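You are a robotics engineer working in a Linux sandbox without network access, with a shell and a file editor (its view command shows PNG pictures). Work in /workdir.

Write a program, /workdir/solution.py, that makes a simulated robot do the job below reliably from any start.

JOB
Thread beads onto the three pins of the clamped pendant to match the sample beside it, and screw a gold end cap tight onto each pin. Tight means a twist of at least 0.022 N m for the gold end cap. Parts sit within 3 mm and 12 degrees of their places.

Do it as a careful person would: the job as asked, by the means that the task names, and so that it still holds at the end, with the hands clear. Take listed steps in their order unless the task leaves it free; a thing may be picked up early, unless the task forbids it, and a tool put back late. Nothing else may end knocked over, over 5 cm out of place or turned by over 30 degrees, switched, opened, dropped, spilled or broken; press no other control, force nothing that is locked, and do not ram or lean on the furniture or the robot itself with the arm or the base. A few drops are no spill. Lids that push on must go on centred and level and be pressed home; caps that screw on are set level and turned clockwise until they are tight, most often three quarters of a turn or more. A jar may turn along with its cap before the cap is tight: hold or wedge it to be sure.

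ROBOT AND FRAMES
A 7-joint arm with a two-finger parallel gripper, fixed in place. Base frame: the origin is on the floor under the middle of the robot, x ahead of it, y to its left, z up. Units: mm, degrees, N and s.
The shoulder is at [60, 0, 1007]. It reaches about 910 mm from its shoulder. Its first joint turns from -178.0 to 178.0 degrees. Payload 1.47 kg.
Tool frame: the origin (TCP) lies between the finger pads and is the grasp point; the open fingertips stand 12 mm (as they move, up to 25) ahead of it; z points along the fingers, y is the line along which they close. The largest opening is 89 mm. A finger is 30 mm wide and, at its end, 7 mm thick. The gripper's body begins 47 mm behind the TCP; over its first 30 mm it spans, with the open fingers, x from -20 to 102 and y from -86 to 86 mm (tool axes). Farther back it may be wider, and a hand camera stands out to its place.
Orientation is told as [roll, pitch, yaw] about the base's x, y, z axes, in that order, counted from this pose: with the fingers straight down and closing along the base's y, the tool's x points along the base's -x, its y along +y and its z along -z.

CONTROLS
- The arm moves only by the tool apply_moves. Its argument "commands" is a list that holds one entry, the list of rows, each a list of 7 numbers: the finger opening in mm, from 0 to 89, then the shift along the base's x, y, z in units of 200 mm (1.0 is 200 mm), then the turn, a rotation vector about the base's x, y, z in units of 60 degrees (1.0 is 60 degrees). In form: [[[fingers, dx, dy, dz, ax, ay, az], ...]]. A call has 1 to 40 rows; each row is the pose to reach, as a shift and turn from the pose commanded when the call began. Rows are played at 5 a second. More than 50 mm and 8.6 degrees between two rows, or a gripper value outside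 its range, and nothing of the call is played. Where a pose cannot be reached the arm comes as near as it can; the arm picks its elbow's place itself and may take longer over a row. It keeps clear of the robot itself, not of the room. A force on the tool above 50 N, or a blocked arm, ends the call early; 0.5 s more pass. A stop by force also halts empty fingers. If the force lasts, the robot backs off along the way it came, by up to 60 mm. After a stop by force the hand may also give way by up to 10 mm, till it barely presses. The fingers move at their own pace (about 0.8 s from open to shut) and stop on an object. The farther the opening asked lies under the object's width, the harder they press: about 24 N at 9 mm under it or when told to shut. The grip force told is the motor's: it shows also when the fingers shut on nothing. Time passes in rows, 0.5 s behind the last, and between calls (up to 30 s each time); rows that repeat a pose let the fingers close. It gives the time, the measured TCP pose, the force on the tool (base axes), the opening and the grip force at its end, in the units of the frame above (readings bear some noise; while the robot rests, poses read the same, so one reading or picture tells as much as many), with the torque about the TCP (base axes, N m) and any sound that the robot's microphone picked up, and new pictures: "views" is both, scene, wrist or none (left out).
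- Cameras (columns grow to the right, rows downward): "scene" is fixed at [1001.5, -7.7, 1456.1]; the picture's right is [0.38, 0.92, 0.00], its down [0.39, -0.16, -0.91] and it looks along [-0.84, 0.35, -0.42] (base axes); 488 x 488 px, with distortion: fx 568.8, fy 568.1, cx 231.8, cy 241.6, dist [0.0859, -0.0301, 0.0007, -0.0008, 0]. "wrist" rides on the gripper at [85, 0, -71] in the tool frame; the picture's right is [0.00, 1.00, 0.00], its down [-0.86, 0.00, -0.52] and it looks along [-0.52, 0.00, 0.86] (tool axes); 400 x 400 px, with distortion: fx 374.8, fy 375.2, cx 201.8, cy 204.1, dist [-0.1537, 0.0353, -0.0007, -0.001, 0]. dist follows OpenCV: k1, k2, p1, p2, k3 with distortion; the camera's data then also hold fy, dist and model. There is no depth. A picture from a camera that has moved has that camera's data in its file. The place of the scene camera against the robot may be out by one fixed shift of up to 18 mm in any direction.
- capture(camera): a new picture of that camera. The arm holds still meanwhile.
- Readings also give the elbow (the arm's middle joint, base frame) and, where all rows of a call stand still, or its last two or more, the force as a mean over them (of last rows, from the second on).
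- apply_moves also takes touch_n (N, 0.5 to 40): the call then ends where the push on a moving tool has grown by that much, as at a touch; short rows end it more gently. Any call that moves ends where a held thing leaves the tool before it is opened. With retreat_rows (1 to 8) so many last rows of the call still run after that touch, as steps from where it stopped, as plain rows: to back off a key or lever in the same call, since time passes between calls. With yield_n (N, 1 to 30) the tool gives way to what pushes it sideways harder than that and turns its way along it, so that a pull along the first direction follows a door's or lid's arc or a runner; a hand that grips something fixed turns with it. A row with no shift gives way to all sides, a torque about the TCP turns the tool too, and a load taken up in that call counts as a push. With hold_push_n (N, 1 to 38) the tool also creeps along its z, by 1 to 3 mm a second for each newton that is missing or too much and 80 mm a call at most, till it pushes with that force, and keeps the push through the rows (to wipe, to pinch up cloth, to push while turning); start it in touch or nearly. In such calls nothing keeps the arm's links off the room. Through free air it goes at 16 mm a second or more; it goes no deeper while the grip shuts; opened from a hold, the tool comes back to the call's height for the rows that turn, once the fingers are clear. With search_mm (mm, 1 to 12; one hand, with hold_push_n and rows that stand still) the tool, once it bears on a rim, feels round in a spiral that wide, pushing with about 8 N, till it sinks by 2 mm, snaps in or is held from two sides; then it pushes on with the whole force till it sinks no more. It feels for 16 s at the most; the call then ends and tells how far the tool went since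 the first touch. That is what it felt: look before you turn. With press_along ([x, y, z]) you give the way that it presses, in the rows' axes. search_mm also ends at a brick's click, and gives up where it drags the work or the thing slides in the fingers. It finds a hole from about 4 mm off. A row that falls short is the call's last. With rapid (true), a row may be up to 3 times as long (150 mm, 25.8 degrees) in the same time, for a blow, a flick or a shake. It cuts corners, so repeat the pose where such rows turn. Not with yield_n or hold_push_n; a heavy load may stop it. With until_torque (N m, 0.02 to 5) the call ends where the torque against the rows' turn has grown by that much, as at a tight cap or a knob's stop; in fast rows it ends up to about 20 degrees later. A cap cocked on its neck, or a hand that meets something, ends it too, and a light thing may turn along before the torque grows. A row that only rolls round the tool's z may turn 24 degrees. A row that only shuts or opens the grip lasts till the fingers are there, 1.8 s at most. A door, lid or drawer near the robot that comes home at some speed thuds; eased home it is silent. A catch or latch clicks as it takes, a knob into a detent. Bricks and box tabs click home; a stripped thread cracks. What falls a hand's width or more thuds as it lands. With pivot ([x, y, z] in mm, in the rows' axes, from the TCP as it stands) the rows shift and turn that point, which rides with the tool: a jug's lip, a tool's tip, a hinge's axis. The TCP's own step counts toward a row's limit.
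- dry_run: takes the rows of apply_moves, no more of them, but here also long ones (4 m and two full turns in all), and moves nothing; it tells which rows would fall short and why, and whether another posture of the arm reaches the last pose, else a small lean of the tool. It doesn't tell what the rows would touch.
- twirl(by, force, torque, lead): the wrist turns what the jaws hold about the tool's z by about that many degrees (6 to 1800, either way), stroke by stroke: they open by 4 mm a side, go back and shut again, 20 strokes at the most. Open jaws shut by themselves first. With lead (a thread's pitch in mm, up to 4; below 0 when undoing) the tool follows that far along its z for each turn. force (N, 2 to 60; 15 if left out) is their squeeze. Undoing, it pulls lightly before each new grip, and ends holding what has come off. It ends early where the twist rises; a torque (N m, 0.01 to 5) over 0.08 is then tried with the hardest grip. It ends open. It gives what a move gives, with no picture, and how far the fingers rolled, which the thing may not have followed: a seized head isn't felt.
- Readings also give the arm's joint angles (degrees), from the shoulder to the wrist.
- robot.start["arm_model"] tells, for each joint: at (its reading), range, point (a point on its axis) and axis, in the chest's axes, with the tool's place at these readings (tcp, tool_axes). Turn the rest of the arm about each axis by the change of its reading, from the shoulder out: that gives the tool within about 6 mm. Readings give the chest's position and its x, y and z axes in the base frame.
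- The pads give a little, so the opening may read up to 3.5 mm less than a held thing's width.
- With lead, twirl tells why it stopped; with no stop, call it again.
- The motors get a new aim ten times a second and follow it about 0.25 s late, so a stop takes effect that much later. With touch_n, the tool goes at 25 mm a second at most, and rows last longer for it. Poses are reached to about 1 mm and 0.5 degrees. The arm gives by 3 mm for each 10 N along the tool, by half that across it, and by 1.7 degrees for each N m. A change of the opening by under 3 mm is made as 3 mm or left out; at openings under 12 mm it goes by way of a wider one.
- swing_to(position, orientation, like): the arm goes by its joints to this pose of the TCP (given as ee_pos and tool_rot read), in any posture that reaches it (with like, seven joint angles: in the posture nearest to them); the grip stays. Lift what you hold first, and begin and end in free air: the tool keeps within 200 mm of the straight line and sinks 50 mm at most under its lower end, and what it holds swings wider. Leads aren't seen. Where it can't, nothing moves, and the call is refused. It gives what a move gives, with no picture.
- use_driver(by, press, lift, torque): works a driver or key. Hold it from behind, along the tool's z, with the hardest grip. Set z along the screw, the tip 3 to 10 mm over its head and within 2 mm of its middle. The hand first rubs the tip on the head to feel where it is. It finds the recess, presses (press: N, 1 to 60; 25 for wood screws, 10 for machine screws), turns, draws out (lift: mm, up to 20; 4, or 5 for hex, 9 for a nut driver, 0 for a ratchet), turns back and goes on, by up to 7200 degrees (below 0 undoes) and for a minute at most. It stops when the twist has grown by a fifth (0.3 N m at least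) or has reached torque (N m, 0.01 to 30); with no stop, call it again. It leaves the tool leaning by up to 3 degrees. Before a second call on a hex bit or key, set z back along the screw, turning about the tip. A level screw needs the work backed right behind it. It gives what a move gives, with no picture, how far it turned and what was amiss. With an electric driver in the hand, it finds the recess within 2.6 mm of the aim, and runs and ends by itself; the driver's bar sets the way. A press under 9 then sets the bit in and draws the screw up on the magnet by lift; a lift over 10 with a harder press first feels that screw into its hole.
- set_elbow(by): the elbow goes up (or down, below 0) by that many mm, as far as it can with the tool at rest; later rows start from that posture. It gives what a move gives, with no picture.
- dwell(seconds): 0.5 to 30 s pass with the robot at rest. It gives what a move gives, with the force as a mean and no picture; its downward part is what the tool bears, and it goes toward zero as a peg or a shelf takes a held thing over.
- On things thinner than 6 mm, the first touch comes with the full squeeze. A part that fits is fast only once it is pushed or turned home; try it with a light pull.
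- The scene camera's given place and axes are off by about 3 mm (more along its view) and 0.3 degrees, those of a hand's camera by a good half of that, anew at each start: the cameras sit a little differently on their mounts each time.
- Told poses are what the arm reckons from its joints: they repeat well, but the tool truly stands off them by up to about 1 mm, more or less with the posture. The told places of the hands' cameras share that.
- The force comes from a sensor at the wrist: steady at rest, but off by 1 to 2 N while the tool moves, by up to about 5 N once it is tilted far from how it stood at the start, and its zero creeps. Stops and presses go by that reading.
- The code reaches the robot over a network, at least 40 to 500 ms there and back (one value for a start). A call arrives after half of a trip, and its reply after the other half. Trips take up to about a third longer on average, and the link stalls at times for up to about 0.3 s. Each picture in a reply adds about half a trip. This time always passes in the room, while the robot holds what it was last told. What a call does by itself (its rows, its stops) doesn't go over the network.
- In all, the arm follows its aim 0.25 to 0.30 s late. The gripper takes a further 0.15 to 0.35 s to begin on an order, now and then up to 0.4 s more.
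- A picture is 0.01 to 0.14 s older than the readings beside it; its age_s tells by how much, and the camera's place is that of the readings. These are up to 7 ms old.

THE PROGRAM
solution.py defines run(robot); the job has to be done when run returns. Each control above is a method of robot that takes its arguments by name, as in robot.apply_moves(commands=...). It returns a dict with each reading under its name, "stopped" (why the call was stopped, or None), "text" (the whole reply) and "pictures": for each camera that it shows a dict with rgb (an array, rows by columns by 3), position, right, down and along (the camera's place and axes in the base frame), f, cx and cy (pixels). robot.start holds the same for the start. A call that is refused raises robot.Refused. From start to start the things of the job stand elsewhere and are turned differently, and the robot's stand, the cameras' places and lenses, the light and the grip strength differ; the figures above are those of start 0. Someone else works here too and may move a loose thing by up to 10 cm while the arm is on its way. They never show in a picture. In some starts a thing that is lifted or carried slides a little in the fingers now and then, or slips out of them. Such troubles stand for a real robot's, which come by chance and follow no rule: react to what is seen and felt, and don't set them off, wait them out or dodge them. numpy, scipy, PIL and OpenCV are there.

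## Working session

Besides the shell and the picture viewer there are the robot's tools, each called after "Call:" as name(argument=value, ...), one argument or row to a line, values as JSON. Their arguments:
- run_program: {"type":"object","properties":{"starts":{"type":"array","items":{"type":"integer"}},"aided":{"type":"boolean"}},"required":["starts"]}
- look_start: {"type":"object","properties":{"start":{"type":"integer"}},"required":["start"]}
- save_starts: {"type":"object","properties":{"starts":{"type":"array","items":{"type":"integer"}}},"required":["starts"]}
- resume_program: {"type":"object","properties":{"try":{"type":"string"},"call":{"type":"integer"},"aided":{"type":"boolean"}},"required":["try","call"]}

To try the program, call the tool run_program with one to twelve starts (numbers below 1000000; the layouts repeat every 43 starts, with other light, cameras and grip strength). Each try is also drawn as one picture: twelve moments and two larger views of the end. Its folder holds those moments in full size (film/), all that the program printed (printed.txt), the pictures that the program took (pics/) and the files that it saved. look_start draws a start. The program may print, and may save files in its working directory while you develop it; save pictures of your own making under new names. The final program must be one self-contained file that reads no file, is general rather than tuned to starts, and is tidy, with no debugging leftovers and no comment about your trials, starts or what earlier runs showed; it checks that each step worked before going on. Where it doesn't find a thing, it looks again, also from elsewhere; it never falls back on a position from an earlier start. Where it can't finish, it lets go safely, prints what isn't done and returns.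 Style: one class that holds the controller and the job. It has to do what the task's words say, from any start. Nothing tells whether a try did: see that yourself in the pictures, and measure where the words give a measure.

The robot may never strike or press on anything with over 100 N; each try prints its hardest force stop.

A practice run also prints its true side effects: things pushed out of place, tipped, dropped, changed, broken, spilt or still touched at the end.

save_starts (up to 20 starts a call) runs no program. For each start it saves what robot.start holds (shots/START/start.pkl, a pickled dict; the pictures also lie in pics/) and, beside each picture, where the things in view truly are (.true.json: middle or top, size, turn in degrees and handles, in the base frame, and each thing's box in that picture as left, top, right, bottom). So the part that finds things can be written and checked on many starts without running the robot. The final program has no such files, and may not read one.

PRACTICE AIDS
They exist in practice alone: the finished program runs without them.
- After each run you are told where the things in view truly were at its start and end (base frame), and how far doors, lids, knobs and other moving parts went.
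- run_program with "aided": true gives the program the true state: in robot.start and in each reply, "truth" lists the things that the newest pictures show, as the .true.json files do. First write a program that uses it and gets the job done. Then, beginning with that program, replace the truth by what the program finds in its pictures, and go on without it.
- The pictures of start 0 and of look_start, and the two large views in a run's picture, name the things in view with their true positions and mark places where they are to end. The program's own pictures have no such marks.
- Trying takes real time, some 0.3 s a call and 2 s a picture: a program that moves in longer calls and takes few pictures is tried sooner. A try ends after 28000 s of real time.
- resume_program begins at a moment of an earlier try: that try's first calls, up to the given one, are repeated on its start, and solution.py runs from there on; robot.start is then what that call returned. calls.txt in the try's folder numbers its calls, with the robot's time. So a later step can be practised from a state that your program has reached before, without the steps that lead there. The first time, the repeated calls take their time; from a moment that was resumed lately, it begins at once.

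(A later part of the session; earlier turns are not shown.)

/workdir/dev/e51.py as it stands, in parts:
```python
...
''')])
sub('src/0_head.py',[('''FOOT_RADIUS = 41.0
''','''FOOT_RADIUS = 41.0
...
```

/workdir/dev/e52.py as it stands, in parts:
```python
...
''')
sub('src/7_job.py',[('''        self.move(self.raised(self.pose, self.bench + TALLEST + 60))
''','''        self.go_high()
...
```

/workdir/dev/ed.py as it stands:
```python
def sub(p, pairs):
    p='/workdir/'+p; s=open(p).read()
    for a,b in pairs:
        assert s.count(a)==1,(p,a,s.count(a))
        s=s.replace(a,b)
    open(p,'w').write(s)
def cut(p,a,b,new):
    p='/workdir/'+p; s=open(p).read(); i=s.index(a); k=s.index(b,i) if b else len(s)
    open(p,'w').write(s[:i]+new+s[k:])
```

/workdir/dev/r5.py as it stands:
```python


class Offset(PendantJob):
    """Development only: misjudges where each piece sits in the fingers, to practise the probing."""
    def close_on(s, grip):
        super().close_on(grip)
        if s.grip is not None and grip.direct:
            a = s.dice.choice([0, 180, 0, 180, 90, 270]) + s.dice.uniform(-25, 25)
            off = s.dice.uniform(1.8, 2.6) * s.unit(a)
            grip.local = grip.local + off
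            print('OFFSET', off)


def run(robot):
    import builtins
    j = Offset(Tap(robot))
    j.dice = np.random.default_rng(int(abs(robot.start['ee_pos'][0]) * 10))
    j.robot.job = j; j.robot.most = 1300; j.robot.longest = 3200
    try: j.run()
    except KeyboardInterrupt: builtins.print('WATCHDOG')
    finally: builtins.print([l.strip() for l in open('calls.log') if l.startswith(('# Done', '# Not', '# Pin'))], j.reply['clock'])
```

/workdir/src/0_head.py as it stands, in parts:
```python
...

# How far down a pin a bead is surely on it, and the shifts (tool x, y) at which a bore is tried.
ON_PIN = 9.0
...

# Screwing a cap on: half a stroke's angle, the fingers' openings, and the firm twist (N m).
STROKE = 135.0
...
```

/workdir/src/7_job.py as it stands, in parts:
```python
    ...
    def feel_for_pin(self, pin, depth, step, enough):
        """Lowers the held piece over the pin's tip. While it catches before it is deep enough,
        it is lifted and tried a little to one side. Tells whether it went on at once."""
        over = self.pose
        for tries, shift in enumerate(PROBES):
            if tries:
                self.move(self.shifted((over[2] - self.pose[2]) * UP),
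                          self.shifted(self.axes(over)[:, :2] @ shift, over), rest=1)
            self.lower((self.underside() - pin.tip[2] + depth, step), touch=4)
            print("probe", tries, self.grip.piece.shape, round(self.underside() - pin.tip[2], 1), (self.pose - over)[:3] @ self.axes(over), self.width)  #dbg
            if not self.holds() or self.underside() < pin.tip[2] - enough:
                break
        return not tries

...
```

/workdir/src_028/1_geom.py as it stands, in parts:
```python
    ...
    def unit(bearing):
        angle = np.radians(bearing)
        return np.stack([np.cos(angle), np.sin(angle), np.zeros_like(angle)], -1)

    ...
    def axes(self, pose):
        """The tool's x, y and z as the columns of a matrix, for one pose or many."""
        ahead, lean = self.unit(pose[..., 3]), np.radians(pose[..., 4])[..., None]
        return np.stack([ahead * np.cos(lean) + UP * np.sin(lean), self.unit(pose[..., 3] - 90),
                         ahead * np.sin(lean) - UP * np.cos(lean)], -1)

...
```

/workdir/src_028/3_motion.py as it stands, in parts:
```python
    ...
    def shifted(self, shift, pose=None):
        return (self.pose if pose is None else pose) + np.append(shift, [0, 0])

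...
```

```bash
cd /workdir; for s in 37 0 3 5; do echo == $s; grep "^# \(OFFSET\|probe\|stack\|down to\|caught\|cocked\|lost\|set down\)" runs/031_start$s/calls.log | cut -c3- | awk '/OFFSET/{printf "\n"} {printf "%s | ", $0}' | sed 's/  */ /g; s/probe //g' | cut -c1-620; done
```

```text
== 37

OFFSET [ 0.63 -2.31 0. ] | 0 barrel -0.8 [-0.27 0.42 5.5 ] 12.7 | 1 barrel -0.7 [ 1.78 -0.21 5.4 ] 12.7 | 2 barrel -1.0 [-1.83 -0.28 5.7 ] 12.7 | 3 barrel -0.9 [-0.06 1.91 5.6 ] 12.7 | 4 barrel -11.0 [ 0.52 -1.63 15.7 ] 12.7 | down to -49.1 -0.3 12.7 5 | stack 15.9 -32.9 | set down [477.17 339.48 951.5 ] 5.649111712721606 | 
OFFSET [2.33 0.81 0. ] | 0 cube -0.4 [0.16 0. 5.2 ] 12.7 | 1 cube -1.6 [1.93 0.36 6.39] 12.7 | 2 cube -0.4 [-2.03 -0.22 5.21] 12.7 | 3 cube -0.2 [-0.55 1.55 5. ] 12.7 | 4 cube -0.5 [ 0.66 -1.77 5.3 ] 12.7 | 5 cube -10.8 [ 1.96 1.49 15.59] 12.7 | down to -33.4 0.1 12.7 5 | stack 13.9 -19.6 | set down [476.86 340.03 950.56] 5.730404945286182 | 
OFFSET [2.55 0.09 0. ] | 0 round -2.2 [-0.28 0.28 7. ] 15.1 | 1 round -11.3 [ 2.33 -0.07 16.1 ] 15.1 | down to -22.3 -1.9 15.1 5 | stack 13.3 -7.0 | set down [476.96 339.72 952.49] 6.163428655630355 | 
OFFSET [-1.86 -0.81 0. ] | 0 barrel 0.4 [0.01 0.14 4.6 ] 13.7 | 1 barrel 0.3 [1.42 0.29 4.7 ] 13.7 | 2 barrel -6.7 [-1.67 -1.13 11.7 ] 13.7 | 3 barrel 0.2 [0.15 2.26 4.8 ] 13.7 | 4 barrel 0.2 [ 0.01 -1.84 4.8 ] 13.7 | 5 barrel -1.0 [2.98 1.84 5.99] 13.7 | 6 barrel 0.3 [-2.54 1.98 4.7 ] 13.7 | 7 barrel -10.6 [-1.67 -1.7 15.6 ] 13.7 | down to -48.0 0.5 13.7 5 | stack 16.1 -32.4 | 
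OFFSET [-1.8 -0.78 0. ] | 0 cube -1.1 [ 0.01 -0.28 5.7 ] 13.2 | 1 cube 0.1 [2.48 0.39 4.5 ] 13.2 | 2 cube -11.1 [-2.16 -0.38 15.7 ] 13.2 | down to -33.0 0.3 13.2 5 | stack 13.8 -19.5 | set down [177.07 580.09 946.79] 0.7529636891548535 | 
OFFSET [ 0.94 -2.07 0. ] | 0 round -1.0 [0.06 0.21 5.7 ] 14.4 | 1 round -1.0 [ 1.76 -0.07 5.7 ] 14.4 | 2 round -1.3 [-1.64 0.07 6. ] 14.4 | 3 round -1.0 [0.2 2.05 5.7 ] 14.4 | 4 round -10.4 [ 0.26 -1.7 15.1 ] 14.4 | down to -21.4 -1.3 14.4 5 | stack 12.7 -7.4 | 
OFFSET [ 0.44 -1.91 0. ] | 0 ribbed -0.6 [0.51 0.92 5. ] 13.7 | 1 ribbed -1.1 [ 1.78 -0.5 5.5 ] 13.7 | 2 ribbed -0.7 [-1.55 0.29 5.1 ] 13.7 | 3 ribbed -0.5 [-0.27 1.84 4.9 ] 13.7 | 4 ribbed -10.6 [ 0.94 -1.77 15. ] 13.7 | down to -70.1 -0.1 13.7 5 | stack 9.8 -60.2 | 
OFFSET [-1.67 -0.69 0. ] | 0 hexagonal -1.9 [-0.66 0.25 6.6 ] 15.6 | 1 hexagonal -1.7 [1.93 0.19 6.4 ] 15.6 | 2 hexagonal -11.4 [-1.81 -0.37 16.1 ] 15.6 | down to -61.9 -1.1 15.6 5 | stack 12.8 -48.0 | 
OFFSET [-0.2 1.97 0. ] | 0 round -10.8 [-0.02 0.92 15.5 ] 15.1 | down to -30.7 17.9 15.1 5 | down to -48.9 -0.3 15.1 10 | 
OFFSET [-0.64 2.35 0. ] | 0 barrel -11.2 [-0.44 0.78 15. ] 13.7 | down to -35.3 -0.4 13.7 5 | 
OFFSET [2.02 0.01 0. ] | 0 cube -0.2 [0.34 0.21 5.2 ] 12.7 | 1 cube -10.7 [ 2.37 0.3 15.7 ] 12.7 | down to -19.7 -0.0 12.7 5 | stack 13.2 -6.5 | 
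OFFSET [ 1.88 -0.48 0. ] | 0 cap -0.6 [-0.26 -0.14 5.8 ] 12.5 | 1 cap -4.3 [ 2.01 -0.99 9.49] 12.5 | caught 0.0 stopped in row 4: the force on the tool changed by as much as was asked; the commanded pose now lies on the row's line, as far along as the tool got | 
OFFSET [-0.6 2.07 0. ] | 0 cap -4.4 [-0.04 1.48 9.4 ] 12.0 | caught 0.0 stopped in row 4: the force on the tool changed by as much as was asked; the commanded pose now lies on the row's line, as far along as the tool got | 
OFFSET [-0.18 -2.17 0. ] | 0 cap -0.8 [0.22 0.07 5.6 ] 12.5 | 1 cap -0.7 [ 1.63 -0.36 5.5 ] 12.5 | 2 cap -0.7 [-1.69 0.29 5.5 ] 12.5 | 3 cap -1.0 [0.44 1.69 5.8 ] 12.5 | 4 cap -0.9 [-0.85 -1.41 5.7 ] 12.5 | 5 cap -0.6 [2.49 1.33 5.4 ] 12.5 | 6 cap -0.5 [-2.03 1.78 5.3 ] 12.5 | 7 cap -0.8 [-2.12 -1.83 5.6 ] 12.5 | 8 cap -0.9 [ 2.12 -1.57 5.7 ] 12.5 | 9 cap -0.7 [ 0.01 -0.28 5.5 ] 12.5 | caught 7.2999999999999545 None | set down [477.28 339.95 951.69] 6.673857078782703 | 
OFFSET [ 2.13 -0.13 0. ] | 0 cap -0.7 [0.34 0.07 6.6 ] 12.0 | 1 cap -0.6 [1.48 0.63 6.5 ] 12.0 | 2 cap -0.5 [-2.42 0.01 6.4 ] 12.0 | 3 cap -0.7 [0.98 1.69 6.6 ] 12.0 | 4 cap -0.6 [-0.58 -1.98 6.5 ] 12.0 | 5 cap -0.6 [2.19 1.62 6.5 ] 12.0 | 6 cap -0.5 [-2.06 1.77 6.4 ] 12.0 | 7 cap -0.5 [-1.93 -1.34 6.4 ] 12.0 | 8 cap -0.7 [ 1.82 -1.99 6.6 ] 12.0 | 9 cap -0.7 [-0.22 -0.07 6.6 ] 12.0 | caught 8.099999999999909 None | set down [476.07 339.87 952.71] 8.273857237827428 | 
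OFFSET [2.39 0.12 0. ] | 0 cap -0.3 [-0.54 -0.14 5. ] 12.5 | 1 cap -4.2 [ 2.8 -0.64 8.89] 12.5 | caught 0.0 stopped in row 4: the force on the tool changed by as much as was asked; the commanded pose now lies on the row's line, as far along as the tool got | 
== 0

OFFSET [ 0.31 -1.92 0. ] | 0 barrel -0.4 [ 0.05 -0.07 5.1 ] 13.7 | 1 barrel -0.7 [1.33 0.2 5.4 ] 13.7 | 2 barrel -0.5 [-1.65 -0.63 5.19] 13.7 | 3 barrel -0.5 [-0.36 2.19 5.2 ] 13.7 | 4 barrel -11.2 [ 0.22 -1.42 15.9 ] 13.7 | down to -48.7 0.0 13.7 5 | stack 15.8 -32.9 | 
OFFSET [-1.81 -0.26 0. ] | 0 cube -0.2 [ 0.2 -0.36 4.9 ] 13.1 | 1 cube -0.1 [1.34 0.05 4.8 ] 13.1 | 2 cube -10.9 [-2.15 -0.1 15.6 ] 13.1 | down to -33.3 0.3 13.1 5 | stack 13.8 -19.8 | 
OFFSET [ 2.01 -0.45 0. ] | 0 round -11.0 [ 0.35 -0.5 16.6 ] 14.4 | down to -21.4 -1.0 14.4 5 | 
OFFSET [2.36 0.5 0. ] | 0 barrel -1.1 [-0.17 -0.28 6.8 ] 12.8 | 1 barrel -11.3 [ 1.5 0.56 17.01] 12.8 | down to -49.4 0.1 12.8 5 | stack 15.7 -33.8 | 
OFFSET [ 2.23 -0.76 0. ] | 0 cube -1.2 [0.14 0.56 6. ] 13.1 | 1 cube -10.7 [ 1.38 -0.45 15.5 ] 13.1 | down to -34.3 0.0 13.1 5 | stack 13.3 -21.0 | 
OFFSET [-2.43 -0.1 0. ] | 0 round -1.5 [-0.09 -0.64 6.5 ] 15.1 | 1 round -1.7 [2.32 0.34 6.7 ] 15.1 | 2 round -11.0 [-2.29 -0.13 16. ] 15.1 | down to -21.6 -0.5 15.1 5 | stack 12.8 -8.3 | 
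OFFSET [2.25 0.46 0. ] | 0 ribbed -1.3 [0. 0.28 6.3 ] 14.0 | 1 ribbed -11.3 [ 1.7 0.57 16.3 ] 14.0 | down to -70.9 -0.4 14.0 5 | stack 10.0 -60.5 | set down [470.09 136.97 948.19] 5.600000000000136 | 
OFFSET [ 1.84 -0.37 0. ] | 0 hexagonal -0.9 [-0.08 0.27 5.5 ] 15.7 | 1 hexagonal -10.5 [ 2.12 -0.14 15.1 ] 15.7 | down to -60.9 0.4 15.7 5 | stack 12.7 -48.6 | 
OFFSET [-1.94 0.62 0. ] | 0 round -1.8 [ 0.21 -0.07 6.9 ] 14.8 | 1 round -2.2 [ 1.63 -0.2 7.3 ] 14.4 | 2 round -10.3 [-1.35 0.35 15.4 ] 14.4 | down to -50.4 -1.3 14.4 5 | stack 12.5 -36.6 | 
OFFSET [-2.04 0.31 0. ] | 0 barrel -10.4 [-0.45 0.57 15.8 ] 13.7 | down to -25.1 10.3 13.1 5 | down to -36.4 -1.0 13.1 10 | 
OFFSET [-2.25 0.98 0. ] | 0 cube -0.9 [ 0.2 -0.08 6.3 ] 13.1 | 1 cube -1.1 [1.34 0.32 6.5 ] 13.1 | 2 cube -10.4 [-1.31 -0.53 15.8 ] 13.1 | down to -20.8 -0.6 13.1 5 | stack 13.1 -7.1 | 
OFFSET [1.86 0.7 0. ] | 0 cap -0.9 [-0.16 -0. 5.8 ] 12.4 | 1 cap -5.0 [1.73 0.79 9.91] 12.4 | caught 0.0 stopped in row 2: the force on the tool changed by as much as was asked; the commanded pose now lies on the row's line, as far along as the tool got | 
OFFSET [-0.61 -1.9 0. ] | 0 cap -1.2 [0.06 0.35 6. ] 12.4 | 1 cap -1.0 [ 1.9 -0.35 5.8 ] 12.4 | 2 cap -1.3 [-1.71 -0.01 6.1 ] 12.4 | 3 cap -1.2 [-0.8 2.05 6. ] 12.4 | 4 cap -5.2 [-0.5 -2.19 10. ] 12.4 | caught 0.0 stopped in row 3: the force on the tool changed by as much as was asked; the commanded pose now lies on the row's line, as far along as the tool got | 
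OFFSET [-0.51 1.83 0. ] | 0 cap -1.1 [-0.4 0.28 5.9 ] 12.4 | 1 cap -1.0 [ 1.86 -0.01 5.79] 12.4 | 2 cap -0.9 [-1.75 -0.35 5.71] 12.4 | 3 cap -5.3 [-0.59 2.05 10.1 ] 12.4 | caught 0.0 stopped in row 4: the force on the tool changed by as much as was asked; the commanded pose now lies on the row's line, as far along as the tool got | 
== 3
set down [555.22 282.4 946.83] 1.534900176907172 | 
OFFSET [2.05 0.76 0. ] | 0 barrel -1.1 [-0.05 -0.49 6.2 ] 13.2 | 1 barrel -10.8 [ 2.32 0.14 15.89] 12.9 | down to -49.2 0.8 12.9 5 | stack 15.8 -34.2 | set down [555.71 283.22 946.71] 5.896382677136899 | 
OFFSET [-2.2 -0.44 0. ] | 0 cube -1.0 [ 0.04 -0.57 5.9 ] 13.2 | 1 cube -1.0 [ 2.15 -0.06 5.89] 13.2 | 2 cube -11.7 [-1.78 0.07 16.61] 13.2 | down to -34.1 0.7 13.2 5 | stack 13.8 -21.0 | 
OFFSET [-1.93 -0.31 0. ] | 0 round -1.1 [ 0.21 -0.35 6. ] 13.9 | 1 round -1.0 [1.62 0.22 5.9 ] 13.9 | 2 round -10.8 [-1.7 -0.15 15.7 ] 13.9 | down to -20.9 0.7 13.9 5 | stack 13.9 -7.7 | 
OFFSET [-0.3 -2.55 0. ] | 0 barrel 0.6 [0.01 0.28 4.7 ] 12.9 | 1 barrel 0.5 [ 1.71 -0.13 4.79] 12.9 | 2 barrel 0.6 [-1.19 0.06 4.7 ] 12.9 | 3 barrel 0.5 [-0.63 2.05 4.8 ] 12.9 | 4 barrel -11.1 [ 0.35 -1.84 16.4 ] 12.9 | down to -47.7 0.8 12.9 5 | stack 15.9 -32.6 | set down [ 75.63 553.23 946.97] 0.9511760464132522 | 
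OFFSET [0.24 2.41 0. ] | 0 cube 0.3 [0.28 0.29 4.5 ] 13.2 | 1 cube 0.3 [1.83 0.18 4.5 ] 13.2 | 2 cube 0.3 [-1.99 0.24 4.5 ] 13.2 | 3 cube -10.8 [-0.11 1.91 15.6 ] 13.2 | down to -33.0 0.3 13.2 5 | stack 14.0 -19.3 | 
OFFSET [-0.2 -2.51 0. ] | 0 round 0.1 [0.22 0.35 4.8 ] 14.5 | 1 round 0.2 [1.21 0.08 4.7 ] 14.5 | 2 round 0.4 [-0.84 -0.29 4.5 ] 14.5 | 3 round -0.3 [-0.71 2.54 5.2 ] 14.5 | 4 round 0.4 [ 0.37 -2.05 4.5 ] 14.5 | 5 round 0.1 [1.63 1.63 4.8 ] 14.5 | 6 round -1.2 [-2.47 2.04 6.1 ] 14.5 | 7 round 0.3 [-0.76 -2.2 4.6 ] 14.5 | 8 round -11.5 [ 1.53 -2.18 16.4 ] 14.5 | down to -19.8 0.3 14.5 5 | stack 13.8 -6.3 | 
OFFSET [-2.43 0.74 0. ] | 0 ribbed -11.4 [-0.41 0.64 16.1 ] 13.5 | down to -70.3 0.4 13.5 5 | set down [555.36 282.81 945.96] 1.5476187591634698 | 
OFFSET [ 0.48 -2.07 0. ] | 0 hexagonal -0.2 [0.1 0.17 5.1 ] 15.5 | 1 hexagonal -0.3 [1.85 0.2 5.2 ] 15.5 | 2 hexagonal -0.1 [-1.78 -0.47 5. ] 15.5 | 3 hexagonal -0.3 [-0.15 1.94 5.2 ] 15.5 | 4 hexagonal -10.9 [ 0.35 -1.59 15.8 ] 15.5 | down to -60.6 0.9 15.5 5 | stack 12.9 -48.7 | set down [510.4 358.17 946.3 ] 1.7293449732146655 | 
OFFSET [ 2.41 -0.6 0. ] | 0 round -10.8 [ 0.42 0.57 16.9 ] 15.2 | down to -49.0 0.4 15.2 5 | 
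OFFSET [2.51 0.63 0. ] | 0 barrel -0.9 [-0.19 -0.64 6.4 ] 13.5 | 1 barrel -11.2 [ 1.61 0.42 16.69] 13.5 | down to -35.7 -0.0 13.5 5 | stack 15.5 -20.1 | 
OFFSET [ 2.31 -0.24 0. ] | 0 cube -0.6 [-0.03 0.42 5.7 ] 13.2 | 1 cube -10.5 [ 1.72 -0.3 15.61] 13.2 | down to -20.4 0.1 13.2 5 | stack 13.1 -7.3 | 
OFFSET [-2.25 0.89 0. ] | 0 cap -1.0 [-0.28 -0.14 5.9 ] 12.5 | 1 cap -0.9 [1.7 0.29 5.8 ] 12.5 | 2 cap -1.2 [-1.91 -0.08 6.1 ] 12.5 | 3 cap -0.8 [0.63 1.63 5.7 ] 12.5 | 4 cap -0.9 [-0.63 -1.91 5.8 ] 12.5 | 5 cap -0.9 [1.76 2.06 5.8 ] 12.5 | 6 cap -0.9 [-1.91 1.2 5.8 ] 12.5 | 7 cap -1.1 [-1.41 -1.14 6. ] 12.5 | 8 cap -1.0 [ 1.64 -2.61 5.9 ] 12.5 | 9 cap -0.9 [-0.14 0.71 5.8 ] 12.5 | caught 7.5 None | set down [510.33 358.21 946.92] 2.473857078782544 | 
OFFSET [ 1.97 -0.17 0. ] | 0 cap -0.9 [-0. 0.71 6.1 ] 12.5 | 1 cap -4.9 [ 1.7 -0.28 10.1 ] 12.5 | caught 0.0 stopped in row 3: the force on the tool changed by as much as was asked; the commanded pose now lies on the row's line, as far along as the tool got | 
OFFSET [-1.84 0.48 0. ] | 0 cap -0.1 [0.28 0.57 5.3 ] 12.5 | 1 cap 0.0 [ 2.12 -0.14 5.2 ] 12.5 | 2 cap -3.9 [-2.12 0.57 9.1 ] 12.5 | caught 0.10000000000013642 stopped in row 3: the force on the tool changed by as much as was asked; the commanded pose now lies on the row's line, as far along as the tool got | 
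OFFSET [1.79 0.71 0. ] | 0 cap -0.7 [-0.01 0.28 5.2 ] 11.9 | 1 cap -4.4 [1.89 1.07 8.9 ] 11.9 | caught 0.0 stopped in row 4: the force on the tool changed by as much as was asked; the commanded pose now lies on the row's line, as far along as the tool got | 
== 5
set down [254.28 543.54 947.9 ] 2.8355230746088864 | 
OFFSET [-2.18 -0.37 0. ] | 0 barrel -0.7 [0.15 0.14 6. ] 12.4 | 1 barrel -0.5 [ 1.07 -0.07 5.8 ] 12.4 | 2 barrel -11.2 [-1.95 0. 16.5 ] 12.4 | down to -48.8 -0.0 12.4 5 | stack 15.8 -32.9 | set down [254.53 543.46 946.51] 1.3740633711696546 | 
OFFSET [-0.09 2.41 0. ] | 0 cube -0.9 [ 0.34 -0.08 7.1 ] 13.3 | 1 cube -1.0 [1.76 0.15 7.2 ] 13.3 | 2 cube -1.1 [-1.72 -0.23 7.3 ] 13.3 | 3 cube -10.9 [-0.11 1.7 17.1 ] 13.3 | down to -34.0 -0.5 13.3 5 | stack 13.7 -19.8 | 
OFFSET [ 2.04 -0.15 0. ] | 0 round -10.3 [ 0.47 -0.21 14.9 ] 15.1 | down to -20.8 -0.4 15.1 5 | 
OFFSET [-2.07 -0.47 0. ] | 0 barrel -0.9 [-0.09 0.07 6. ] 12.4 | 1 barrel -0.6 [ 2.17 -0.65 5.71] 12.4 | 2 barrel -11.0 [-2.04 0.15 16.09] 12.4 | down to -48.7 0.6 12.4 5 | stack 15.6 -33.6 | 
OFFSET [-0.23 -2.13 0. ] | 0 cube -1.0 [0.22 0.21 5.7 ] 13.3 | 1 cube -1.0 [ 1.34 -0.24 5.7 ] 13.3 | 2 cube -1.1 [-1.7 0.04 5.8 ] 13.3 | 3 cube -1.2 [0.4 2.04 5.9 ] 13.3 | 4 cube -10.8 [ 0.02 -1.91 15.5 ] 13.3 | down to -34.1 -0.1 13.3 5 | stack 13.6 -20.4 | 
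OFFSET [0.62 2.19 0. ] | 0 round -9.4 [ 0.23 0.71 14.1 ] 15.1 | down to -20.8 0.1 15.1 5 | 
OFFSET [-1.83 -0.77 0. ] | 0 ribbed -0.6 [0.13 0.71 5.3 ] 13.6 | 1 ribbed -0.3 [ 1.69 -0.29 5. ] 13.6 | 2 ribbed -10.4 [-1.37 0.07 15.1 ] 13.6 | down to -69.6 0.9 13.6 5 | stack 10.0 -60.5 | 
OFFSET [2.31 0.4 0. ] | 0 hexagonal -2.6 [ 0.09 -0.05 7.3 ] 15.6 | 1 hexagonal -11.4 [ 1.3 0.03 16.1 ] 15.6 | down to -62.8 -1.5 15.6 5 | stack 12.6 -48.7 | 
OFFSET [ 0.09 -1.94 0. ] | 0 round -1.6 [-0.01 -0.57 6.2 ] 15.1 | 1 round -0.7 [1.55 0.57 5.3 ] 15.1 | 2 round -0.7 [-2.2 -0.21 5.3 ] 15.1 | 3 round -0.6 [0.7 1.41 5.2 ] 15.1 | 4 round -11.4 [-0.38 -1.06 16. ] 15.1 | down to -48.9 0.2 15.1 5 | stack 12.7 -36.4 | 
OFFSET [ 2.12 -0.42 0. ] | 0 barrel -1.0 [ 0.36 -0.07 6.4 ] 12.8 | 1 barrel -10.3 [ 1.51 0.49 15.7 ] 12.8 | down to -35.9 -0.5 12.8 5 | stack 15.0 -20.4 | 
OFFSET [ 0.79 -1.87 0. ] | 0 cube -1.1 [ 0.43 -0. 6.1 ] 13.3 | 1 cube -1.7 [ 2.06 -0.22 6.7 ] 13.3 | 2 cube -2.5 [-2.25 0.29 7.5 ] 12.8 | 3 cube -2.6 [0.44 1.84 7.6 ] 12.8 | 4 cube -10.4 [ 0.52 -1.2 15.4 ] 12.8 | down to -22.3 -2.1 12.8 5 | stack 13.1 -7.1 | 
OFFSET [2.48 0.48 0. ] | 0 cap -0.5 [0.16 0. 5.4 ] 12.4 | 1 cap -4.2 [2.08 0.64 9.09] 12.1 | caught 0.0 stopped in row 3: the force on the tool changed by as much as was asked; the commanded pose now lies on the row's line, as far along as the tool got | 
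OFFSET [2.03 0.63 0. ] | 0 cap -0.8 [-0.15 -0. 5.9 ] 12.1 | 1 cap -4.5 [2.03 0.79 9.6 ] 12.1 | caught 0.0 stopped in row 3: the force on the tool changed by as much as was asked; the commanded pose now lies on the row's line, as far along as the tool got | 
OFFSET [-0.82 2.17 0. ] | 0 cap -0.7 [0.21 0.07 6. ] 12.4 | 1 cap -0.5 [ 1.13 -0.14 5.8 ] 12.4 | 2 cap 1.0 [-1.2 0.36 4.3 ] 12.4 | 3 cap -3.1 [-0.56 2.41 8.4 ] 12.4 | caught 0.0 stopped in row 3: the force on the tool changed by as much as was asked; the commanded pose now lies on the row's line, as far along as the tool got | 
```

```bash
cd /workdir/dev; python - <<'EOF'
from ed import *
cut('src/0_head.py', '# How far down a pin a bead is surely', '# Screwing a cap on:', '''# How far down a pin a bead is surely on it, and the places, as (distance, bearing from the
# hand's heading), at which a bore is tried on the pin's tip one after another.
ON_PIN = 9.0
PROBES = [(0.0, 0), *((1.6, angle) for angle in (0, 180, 60, 240, 120, 300)),
          *((2.7, angle) for angle in (30, 210, 150, 330, 90, 270)), (0.0, 0)]

''')
sub('src/7_job.py', [('for tries, shift in enumerate(PROBES):', 'for tries, (distance, angle) in enumerate(PROBES):'),
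 ('self.shifted(self.axes(over)[:, :2] @ shift, over), rest=1)', 'self.shifted(distance * self.unit(over[3] + angle), over), rest=1)')])
EOF
cd ..; dev/build.sh r5.py
cat src/4_setup.py
```

```text
1642 solution.py
    # ------------------------------------------------------------------ finding the work

    def look_down(self, places, heading, height):
        """Pictures from straight above these places, or from as near to them as the arm gets."""
        poses = [self.holding_pose(np.append(place[:2], self.bench + height), CAMERA_PLACE, heading,
                                   CAMERA_TILT) for place in places]
        return [self.look(self.raised(pose, self.bench + TALLEST + 50)) for pose in poses]

    def find_clamp(self):
        """Looks over the bench, first where the scene camera points, until the clamp shows."""
        scene = self.robot.start["pictures"]["scene"]
        place, along = np.array(scene["position"]), np.array(scene["along"])
        first = self.azimuth(place + along * (self.bench + TALLEST - place[2]) / along[2])
        circle = self.unit(np.arange(0.0, 360.0, 30.0))[:, :2]
        pattern = [("dark", 6, 35 * circle), ("plain", 3, 50 * circle),
                   ("gold", SEAT_HEIGHT - 2, [(x, 0) for x in (-34, -17, 0, 17, 34)])]
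        for turn in (0, 40, -40, 80, -80, 120, -120):
            azimuth = np.clip(first + turn, -140, 140)
            self.swing_home(azimuth)
            outward, left = self.plan_axes(azimuth)
            middle = self.shoulder + 460 * outward
            views = self.look_down([middle + y * left for y in (-120, 0, 120)], azimuth, 420)
            self.balance_colours(views)
            self.bench = self.measure_bench(views, middle)
            clamp = self.locate(views, pattern, middle)
            print("clamp", clamp, self.bench, self.cast)  #dbg
            if clamp.match > 0.55:
                self.enter_clamp(clamp)
                return
            self.bench = self.shoulder[2] - 70
        raise RuntimeError("the clamp was not found")

    def enter_clamp(self, clamp):
        """Notes where the clamp stands, and the bearing across its pins, away from the robot."""
        azimuth = self.azimuth(clamp.place)
        self.clamp, self.outward = clamp, azimuth + self.wrap(clamp.turn + 90 - azimuth, 180)
        self.fixtures = self.fixtures[:0]
        self.add_fixture(clamp, CLAMP_BLOCKS)

    def pin_strip(self, view, foot, heights, reach):
        """The picture on an upright strip through a pin, facing the camera: rows are heights."""
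        across = self.unit(self.bearing(foot - view.place) + 90)
        offsets = np.arange(-reach, reach + 0.05, 0.1)
        points = foot + heights[:, None, None] * UP + offsets[:, None] * across
        rgb, chroma = (self.sample(view, image, points)[0] for image in (view.rgb, view.chroma))
        return points, rgb, chroma

    def sight_pin(self, view, foot, reach):
        """The direction of a pin's middle line in the camera's own axes."""
        points, rgb, chroma = self.pin_strip(view, foot, np.arange(14.0, 42.0, 0.7), reach)
        gold = ndimage.gaussian_filter1d(self.tint(chroma, "gold").mean(0), 8)
        middle = gold[30:-30].argmax() + 30
        near = slice(middle - 30, middle + 31)
        rgb = rgb[:, near]
        behind = np.linspace(rgb[:, :5].mean(1), rgb[:, -5:].mean(1), rgb.shape[1], axis=1)
        unlike = np.median(np.linalg.norm(rgb - behind, axis=2), axis=0)
        cover = np.clip(unlike / (0.4 * unlike.max() + 1e-6) - 0.4, 1e-6, 1)
        line = cover @ points[:, near].mean(0) / cover.sum()
        return view.axes @ (line - view.place)

    def measure_pins(self):
        """Places the three pins, and the camera on its mount, by sight and then by touch."""
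        pattern = [("gold", SEAT_HEIGHT + up, [(x, 0)]) for x in PIN_PLACES for up in (12, 22, 32)]
        for distance in (182, 200):
            target = self.clamp.place + (SEAT_HEIGHT + 30) * UP
            poses = [self.viewing_pose(target, self.outward + turn, 0, distance, right)
                     for turn, right in ((-90, -65), (-90, 65), (0, 0), (90, -65), (90, 65))]
            views = [self.look(self.raised(pose, self.bench + TALLEST)) for pose in poses]
            self.measure_bias(views[:2] + views[3:])
            for view in views:
                self.mount_camera(view, self.mount)
            row = self.locate(views, pattern, self.clamp.place, reach=65, step=1)
            print("row", row)  #dbg
            if row.match > 0.15:
                self.enter_clamp(row)
            if not self.fit_pins(views):
                continue
            seen = self.pins[1].tip
            self.set_fingers(16)
            self.travel(self.holding_pose(seen + 7 * UP, [0, 11.5, FINGERTIP], self.outward + 90))
            touched = self.lower((14, 1.3))
            felt = self.pose[2] - FINGERTIP
            self.rise(20)
            print("felt", touched, seen, felt)  #dbg
            if touched:
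                self.mount[2] += seen[2] - felt
                self.bench = self.clamp.place[2] = felt - MIDDLE_PIN_HEIGHT
                if self.fit_pins(views):
                    return
        raise RuntimeError("the pins could not be made out")

    def fit_pins(self, views):
        """Fits the pins and the camera's mount to the views; tells whether they agree."""
        feet = (self.clamp.place + SEAT_HEIGHT * UP
                + np.outer(PIN_PLACES, self.unit(self.outward + 90)))

        def misses(guess):
            gaps = []
            for view, seen in zip(views, sights):
                self.mount_camera(view, guess[:6])
                rays = self.unit(self.bearing(seen @ view.axes) + 90)[:, :2]
                gaps += list(np.sum((guess[6:].reshape(3, 2) - view.place[:2]) * rays, 1))
            return [*gaps, *(0.1 * guess[:2]), 10 * (guess[2] - self.mount[2]), *guess[3:6]]

        mount = self.mount
        for view in views:
            self.mount_camera(view, mount)
        for reach in (8, 6, 4):
            sights = np.array([[self.sight_pin(v, foot, reach) for foot in feet] for v in views])
            fit = least_squares(misses, np.append(mount, feet[:, :2]), loss="soft_l1", f_scale=0.2)
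            mount, feet[:, :2] = fit.x[:6], fit.x[6:].reshape(3, 2)
            error = np.median(np.abs(misses(fit.x)[:-6]))
        print("pins", feet.ravel(), mount, error)  #dbg
        spacing = np.linalg.norm(np.diff(feet, axis=0), axis=1)
        if error > 0.4 or np.abs(spacing - np.diff(PIN_PLACES)).max() > 1.5:
            return False
        self.mount = mount
        self.enter_clamp(SimpleNamespace(place=feet[1] - SEAT_HEIGHT * UP,
                                         turn=self.bearing(feet[2] - feet[0])))
        self.pins = [SimpleNamespace(tip=self.sight_tip(views, foot), top=foot[2], side=side,
                                     beads=0, capped=False)
                     for foot, side in zip(feet, (-90, 90, 90))]
        return True

    def sight_tip(self, views, foot):
        """Where a pin ends: up to there it differs from what lies to either side of it."""
        heights, tips = np.arange(15.0, 95.0, 0.25), []
        for view in views:
            _, rgb, _ = self.pin_strip(view, foot, heights, 2.5)
            unlike = np.minimum(*(np.linalg.norm(rgb[:, 17:34] - rgb[:, [side]], axis=2).mean(1)
                                  for side in (0, -1)))
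            tips.append(heights[np.cumsum(
                np.minimum(unlike / np.median(unlike[:80]), 0.8) - 0.4).argmax()])
        print("tips", foot[2] + np.array(tips))  #dbg
        return foot + np.median(tips) * UP

    def survey(self, number=0):
        """Looks down on the bench to both sides of the clamp; later rounds look from elsewhere."""
        outward, left = self.plan_axes(self.outward)
        ahead, aside = ((0, 0), (110, 60), (-70, -60))[number % 3]
        places = [self.clamp.place + ahead * outward + (aside + y) * left
                  for y in np.linspace(-330, 330, 6)]
        if np.linalg.norm(places[0] - self.pose[:3]) > np.linalg.norm(places[-1] - self.pose[:3]):
            places.reverse()
        return self.look_down(places, self.outward, 400)

    def find_sample(self):
        stand = [(x, y) for x in (-36, 0, 36) for y in (-22, 22)]
        around = [(x, y) for x in (-60, 0, 60) for y in (-45, 45)] + [(-60, 0), (60, 0)]
        pattern = [("gold", height, [(x, 0)]) for x, height in zip(PIN_PLACES, (121, 142, 121))]
        pattern += [("dark", 42, stand), ("plain", 3, around)]
        views = []
        for number in range(3):
            views += self.survey(number)
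            sample = self.locate(views, pattern, self.clamp.place)
            print("sample", sample)  #dbg
            if sample.match > 0.6:
                self.model = sample
                self.add_fixture(sample, SAMPLE_BLOCKS)
                self.enter_spots(views)
                self.overview, self.boards = views, self.find_boards(views)
                return
        raise RuntimeError("the sample was not found")

    def in_sight(self, place, target, margin):
        """Whether the line from the target to a camera's place passes the clamp and the sample."""
        line = (place - target) / np.linalg.norm(place - target)
        along = (self.fixtures - target) @ line
        beside = np.linalg.norm(self.fixtures - target - np.outer(along, line), axis=1)
        return not np.any((along > 12) & (beside < margin))

    def enter_spots(self, views):
        """Adds the pieces that these views show to those known, by colour and rough place."""
        for view in views:
            for spot in self.spot_pieces(view):
                if (np.linalg.norm(spot.place - self.clamp.place) > WORK_RADIUS
                        or not self.in_sight(view.place, spot.place, 9)):
                    continue
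                known = [s for s in self.spots if np.linalg.norm(s.place[:2] - spot.place[:2]) < 13]
                if not known:
                    self.spots.append(spot)
                elif known[0].strength < spot.strength:
                    vars(known[0]).update(vars(spot))

    def free_to_look(self, poses):
        return ((self.reach_left(poses) > 0) & (self.lowest(poses) > self.bench + 30)
                & (self.clearance(poses, WIDE_OPEN, self.fixtures) > 12))

    def side_views(self, thing, angles, earlier=()):
        """Slanting pictures of a row of pins, from about these angles off its front or back."""
        target = thing.place + (SEAT_HEIGHT + 38) * UP
        poses = self.unwound([self.viewing_pose(target, heading, lean, distance, 0, down)
                              for heading in thing.turn + np.arange(0, 360, 9)
                              for distance in (178, 190, 205, 225)
                              for lean, down in ((-25, 20), (-12, 35), (0, 45))])
        poses = poses[self.free_to_look(poses)]
        sights = target - self.cameras(poses)
        bearings = self.bearing(sights)
        askew = self.wrap(bearings - thing.turn - 90, 180)
        views = list(earlier)
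        for angle in angles:
            stale = sum(np.abs(self.wrap(bearings - self.bearing(target - view.place))) < 10
                        for view in views)
            cost = (1.5 * np.abs(askew - angle) + 3 * np.maximum(np.abs(askew) - 45, 0) + 40 * stale
                    + np.linalg.norm(sights, axis=1) / 2 - sights[:, 2] / 3
                    + np.abs(poses[:, 3:] - self.pose[3:]).sum(1) / 15)
            views.append(self.look(poses[cost.argmin()]))
        return views

    def close_views(self, target, earlier):
        """Two near pictures of a place on the bench, steep and slanting, from a new side."""
        options = []
        for heading, lean, distance in product(self.outward + np.arange(-180, 180, 30),
                                               (0, -20, 20, 40), (160, 185, 215, 250, 300)):
            pair = self.unwound([self.viewing_pose(target, heading, lean, distance, -45, -45),
                                 self.viewing_pose(target, heading, lean, distance + 15, 35, 30)])
            stale = sum(abs(self.wrap(heading - view.pose[3])) < 50 for view in earlier)
            cost = 4 * distance + 150 * stale + 6 * abs(lean) + abs(pair[0, 3] - self.pose[3])
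            options.append((cost, pair))
        options.sort(key=lambda option: option[0])
        for margin, (_, pair) in product((14, 7), options):
            if self.free_to_look(pair).all() and all(
                    self.in_sight(camera, target, margin) for camera in self.cameras(pair)):
                return [self.look(pose) for pose in pair]
        return []
```

Call:
run_program(
  starts=[14,40],
)

```text
start 14: the program ran to its end; ended at 1272 s after 626 calls; force stops 0; side effects: none; picture: runs/032_start14/film.png
truly, at the start (base frame, mm): pink barrel bead middle [248.0, 409.0, 947.0], turned -115.0 degrees; teal cube bead middle [85.0, 501.0, 947.0], turned -18.0 degrees; white round bead middle [472.0, 415.0, 947.0], turned 38.0 degrees; silver ribbed bead middle [231.0, 639.0, 944.0], turned 135.0 degrees; purple hexagonal bead middle [446.0, 437.0, 946.0], turned -49.0 degrees; pink round bead middle [307.0, 542.0, 947.0], turned -150.0 degrees; blue barrel bead middle [278.0, 293.0, 947.0], turned 51.0 degrees; white cube bead middle [204.0, 609.0, 951.0], turned -132.0 degrees; pink barrel bead middle [189.0, 458.0, 947.0], turned -160.0 degrees; teal cube bead middle [199.0, 380.0, 946.0], turned -44.0 degrees; white round bead middle [62.0, 678.0, 947.0], turned -28.0 degrees; gold end cap middle [157.0, 560.0, 952.0], turned -45.0 degrees; gold end cap middle [522.0, 383.0, 947.0], turned 149.0 degrees; gold end cap middle [376.0, 341.0, 952.0], turned -45.0 degrees; teal barrel bead middle [157.0, 489.0, 952.0], turned -25.0 degrees; flocked bead board middle [157.0, 560.0, 942.0], turned -45.0 degrees
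truly, at the end (base frame, mm): pink barrel bead middle [295.0, 430.0, 1017.0], turned -158.0 degrees; teal cube bead middle [247.0, 478.0, 1031.0], turned -91.0 degrees; white round bead middle [295.0, 430.0, 1045.0], turned 38.0 degrees; silver ribbed bead middle [271.0, 454.0, 1014.0], turned -161.0 degrees; purple hexagonal bead middle [271.0, 454.0, 1025.0], turned -60.0 degrees; pink round bead middle [270.0, 455.0, 1038.0], turned -135.0 degrees; blue barrel bead middle [270.0, 454.0, 1052.0], turned 141.0 degrees; white cube bead middle [271.0, 454.0, 1066.0], turned -180.0 degrees; pink barrel bead middle [247.0, 478.0, 1017.0], turned -162.0 degrees; teal cube bead middle [294.0, 431.0, 1031.0], turned -91.0 degrees; white round bead middle [245.0, 477.0, 1045.0], turned -42.0 degrees; gold end cap middle [246.0, 478.0, 1059.0], turned 108.0 degrees; gold end cap middle [270.0, 454.0, 1081.0], turned -115.0 degrees; gold end cap middle [294.0, 430.0, 1059.0], turned -57.0 degrees; purple round bead middle [376.0, 412.0, 952.0], turned -25.0 degrees; teal barrel bead middle [157.0, 489.0, 952.0], turned -25.0 degrees
truly, parts that move: bench scale tare button slides from 0 (shut) to 2 (open) mm: -0 at the start, -0 to -0 on the way, -0 at the end
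['# Done: all beads are threaded and the three end caps are tight.'] 1271.6

start 40: the program ran to its end; ended at 1063 s after 547 calls; force stops 0; side effects: none; picture: runs/032_start40/film.png
truly, at the start (base frame, mm): pink barrel bead middle [489.0, 148.0, 947.0], turned 66.0 degrees; teal cube bead middle [341.0, 248.0, 951.0], turned -69.0 degrees; white round bead middle [485.0, -97.0, 952.0], turned 131.0 degrees; silver ribbed bead middle [371.0, 395.0, 944.0], turned 57.0 degrees; purple hexagonal bead middle [419.0, -193.0, 946.0], turned 160.0 degrees; pink round bead middle [442.0, 199.0, 952.0], turned -69.0 degrees; blue barrel bead middle [311.0, 8.0, 947.0], turned 7.0 degrees; white cube bead middle [478.0, 236.0, 947.0], turned 69.0 degrees; pink barrel bead middle [392.0, 198.0, 952.0], turned -69.0 degrees; teal cube bead middle [360.0, -53.0, 951.0], turned -66.0 degrees; white round bead middle [472.0, 378.0, 947.0], turned 105.0 degrees; gold end cap middle [391.0, 248.0, 952.0], turned -89.0 degrees; gold end cap middle [518.0, -105.0, 947.0], turned 170.0 degrees; gold end cap middle [407.0, -107.0, 951.0], turned 92.0 degrees; pink cube bead middle [363.0, -140.0, 951.0], turned -72.0 degrees; flocked bead board middle [414.0, -91.0, 942.0], turned -89.0 degrees
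truly, at the end (base frame, mm): pink barrel bead middle [413.0, 47.0, 1017.0], turned -55.0 degrees; teal cube bead middle [413.0, 114.0, 1031.0], turned -45.0 degrees; white round bead middle [412.0, 46.0, 1045.0], turned 40.0 degrees; silver ribbed bead middle [412.0, 79.0, 1014.0], turned 56.0 degrees; purple hexagonal bead middle [411.0, 80.0, 1025.0], turned -104.0 degrees; pink round bead middle [413.0, 80.0, 1038.0], turned -69.0 degrees; blue barrel bead middle [413.0, 80.0, 1052.0], turned 7.0 degrees; white cube bead middle [413.0, 80.0, 1066.0], turned 45.0 degrees; pink barrel bead middle [413.0, 115.0, 1017.0], turned -69.0 degrees; teal cube bead middle [413.0, 46.0, 1031.0], turned -46.0 degrees; white round bead middle [412.0, 113.0, 1045.0], turned 105.0 degrees; gold end cap middle [412.0, 46.0, 1059.0], turned -87.0 degrees; gold end cap middle [412.0, 80.0, 1081.0], turned 172.0 degrees; gold end cap middle [412.0, 114.0, 1059.0], turned 128.0 degrees; teal barrel bead middle [342.0, 198.0, 952.0], turned -69.0 degrees; purple round bead middle [480.0, -61.0, 952.0], turned 167.0 degrees
truly, parts that move: bench scale tare button slides from 0 (shut) to 2 (open) mm: -0 at the start, -0 to -0 on the way, -0 at the end
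['# Done: all beads are threaded and the three end caps are tight.'] 1063.5
```

```bash
cd /workdir; python dev/A.py 032 | grep -v detour | cut -c1-200 | head -40; for s in 14 40; do echo == $s; grep "^# \(OFFSET\|probe\|stack\|down to\|caught\|cocked\|lost\)" runs/032_start$s/calls.log | cut -c3- | awk '/OFFSET/{printf "\n%s ", $0} /^probe/{printf "p%s:%s ", $2, $4} /^(stack|down|caught|lost|cocked)/{printf "%s %s %s %s; ", $1,$2,$3,$4}' | sed 's/  */ /g' | cut -c1-250; done
```

```text
032_start14 {'setdown': 5, 'inspect': 26, 'blank': 1} lead 0.08 turned ['925', '888', '903']
032_start40 {'setdown': 3, 'inspect': 23, 'blank': 1} lead 0.12 turned ['865', '906', '879']
== 14

OFFSET [ 0.86 -2.33 0. ] p0:-0.6 p1:-0.8 p2:-0.5 p3:-0.8 p4:-0.7 p5:-0.6 p6:-0.5 p7:-9.0 p8:-0.8 p9:-0.6 p10:-0.8 p11:-0.6 p12:-0.9 p13:-0.6 
OFFSET [-1.99 0.2 0. ] p0:-10.6 down to -49.1 0.4; 
OFFSET [2.38 0.01 0. ] p0:-0.9 p1:-10.8 down to -33.9 0.4; stack 13.5 -20.8 ; 
OFFSET [-2.19 0.92 0. ] p0:-0.8 p1:-0.8 p2:-10.9 down to -20.9 0.2; stack 12.8 -8.3 ; 
OFFSET [2.5 0.4 0. ] p0:-0.7 p1:-10.9 down to -48.9 0.6; stack 15.8 -33.7 ; 
OFFSET [ 1.91 -0.37 0. ] p0:-10.9 down to -34.0 0.3; 
OFFSET [0.49 2.51 0. ] p0:-1.3 p1:-1.4 p2:-1.6 p3:-1.6 p4:-1.5 p5:-1.5 p6:-11.3 down to -21.4 -0.3; stack 13.6 -7.5 ; 
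OFFSET [ 1.86 -0.35 0. ] p0:-10.7 down to -70.1 0.6; 
OFFSET [-0.29 -2.45 0. ] p0:-0.8 p1:-1.0 p2:-0.8 p3:-1.0 p4:-0.9 p5:-10.6 down to -61.3 0.2; stack 12.5 -49.1 ; 
OFFSET [-1.77 -0.41 0. ] p0:-1.1 p1:-1.0 p2:-1.9 p3:-1.1 p4:-1.0 p5:-11.1 down to -49.3 0.1; stack 13.0 -36.4 ; 
OFFSET [-1.99 0.32 0. ] p0:-0.8 p1:-0.9 p2:-10.8 down to -35.7 -0.1; stack 15.1 -20.5 ; 
OFFSET [ 0.04 -2.49 0. ] p0:-1.1 p1:-1.3 p2:-1.2 p3:-11.1 down to -20.8 -0.4; stack 12.9 -7.5 ; 
OFFSET [ 2.39 -0.08 0. ] p0:-1.4 p1:-5.1 caught 0.0 stopped in; 
OFFSET [ 0.7 -2.11 0. ] p0:-0.8 p1:-0.9 p2:-0.6 p3:-0.8 p4:-0.9 p5:-1.0 p6:-1.0 p7:-1.0 p8:-0.9 p9:-0.7 p10:-0.9 p11:-4.8 caught 0.0 stopped in; 
OFFSET [-0.08 2.34 0. ] p0:-1.2 p1:-1.1 p2:-1.2 p3:-1.1 p4:-1.1 p5:-1.3 p6:-5.2 caught 0.09999999999990905 stopped in; 
== 40

OFFSET [0.69 1.97 0. ] p0:0.0 p1:-0.1 p2:0.0 p3:-0.1 p4:-11.1 down to -48.3 1.0; stack 16.0 -33.3 ; 
OFFSET [-0.74 1.82 0. ] p0:-1.7 p1:-0.8 p2:-1.8 p3:-0.7 p4:-11.1 down to -33.7 0.3; stack 13.7 -20.3 ; 
OFFSET [ 1.81 -0.77 0. ] p0:-1.5 p1:-11.9 down to -21.5 -0.7; stack 13.5 -7.3 ; 
OFFSET [-1.88 -0.38 0. ] p0:-0.5 p1:-0.6 p2:-11.8 down to -48.6 0.4; stack 15.8 -33.2 ; 
OFFSET [-2.06 -0.35 0. ] p0:-1.4 p1:-0.5 p2:-10.3 down to -33.5 0.3; stack 13.7 -20.1 ; 
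OFFSET [2.31 0.09 0. ] p0:-0.7 p1:-10.1 down to -20.7 -0.1; stack 13.4 -7.2 ; 
OFFSET [ 2.32 -0.19 0. ] p0:0.1 p1:-10.5 down to -69.0 1.5; stack 9.7 -60.8 ; 
OFFSET [-0.23 2.05 0. ] p0:-1.2 p1:-0.9 p2:-1.1 p3:-0.9 p4:-1.2 p5:-2.1 p6:-11.3 down to -62.4 -1.1; stack 12.5 -48.8 ; 
OFFSET [-1.98 -0.87 0. ] p0:-0.6 p1:-0.5 p2:-11.1 down to -48.9 0.2; stack 13.3 -35.8 ; 
OFFSET [ 0.12 -2.21 0. ] p0:-1.1 p1:-11.2 down to -35.9 -0.5; stack 15.1 -20.3 ; 
OFFSET [-1.69 -0.76 0. ] p0:-2.4 p1:-1.3 p2:-10.8 down to -20.9 -0.7; stack 12.9 -7.3 ; 
OFFSET [0.18 2.17 0. ] p0:-1.1 p1:-1.2 p2:-0.9 p3:-1.0 p4:-1.1 p5:-0.9 p6:-4.9 caught 0.0 stopped in; 
OFFSET [-0.78 2.2 0. ] p0:-0.4 p1:-0.2 p2:-0.5 p3:-0.5 p4:-4.5 caught 0.0 stopped in; 
OFFSET [ 2.28 -0.21 0. ] p0:-0.9 p1:-5.0 caught 0.0 stopped in; 
```

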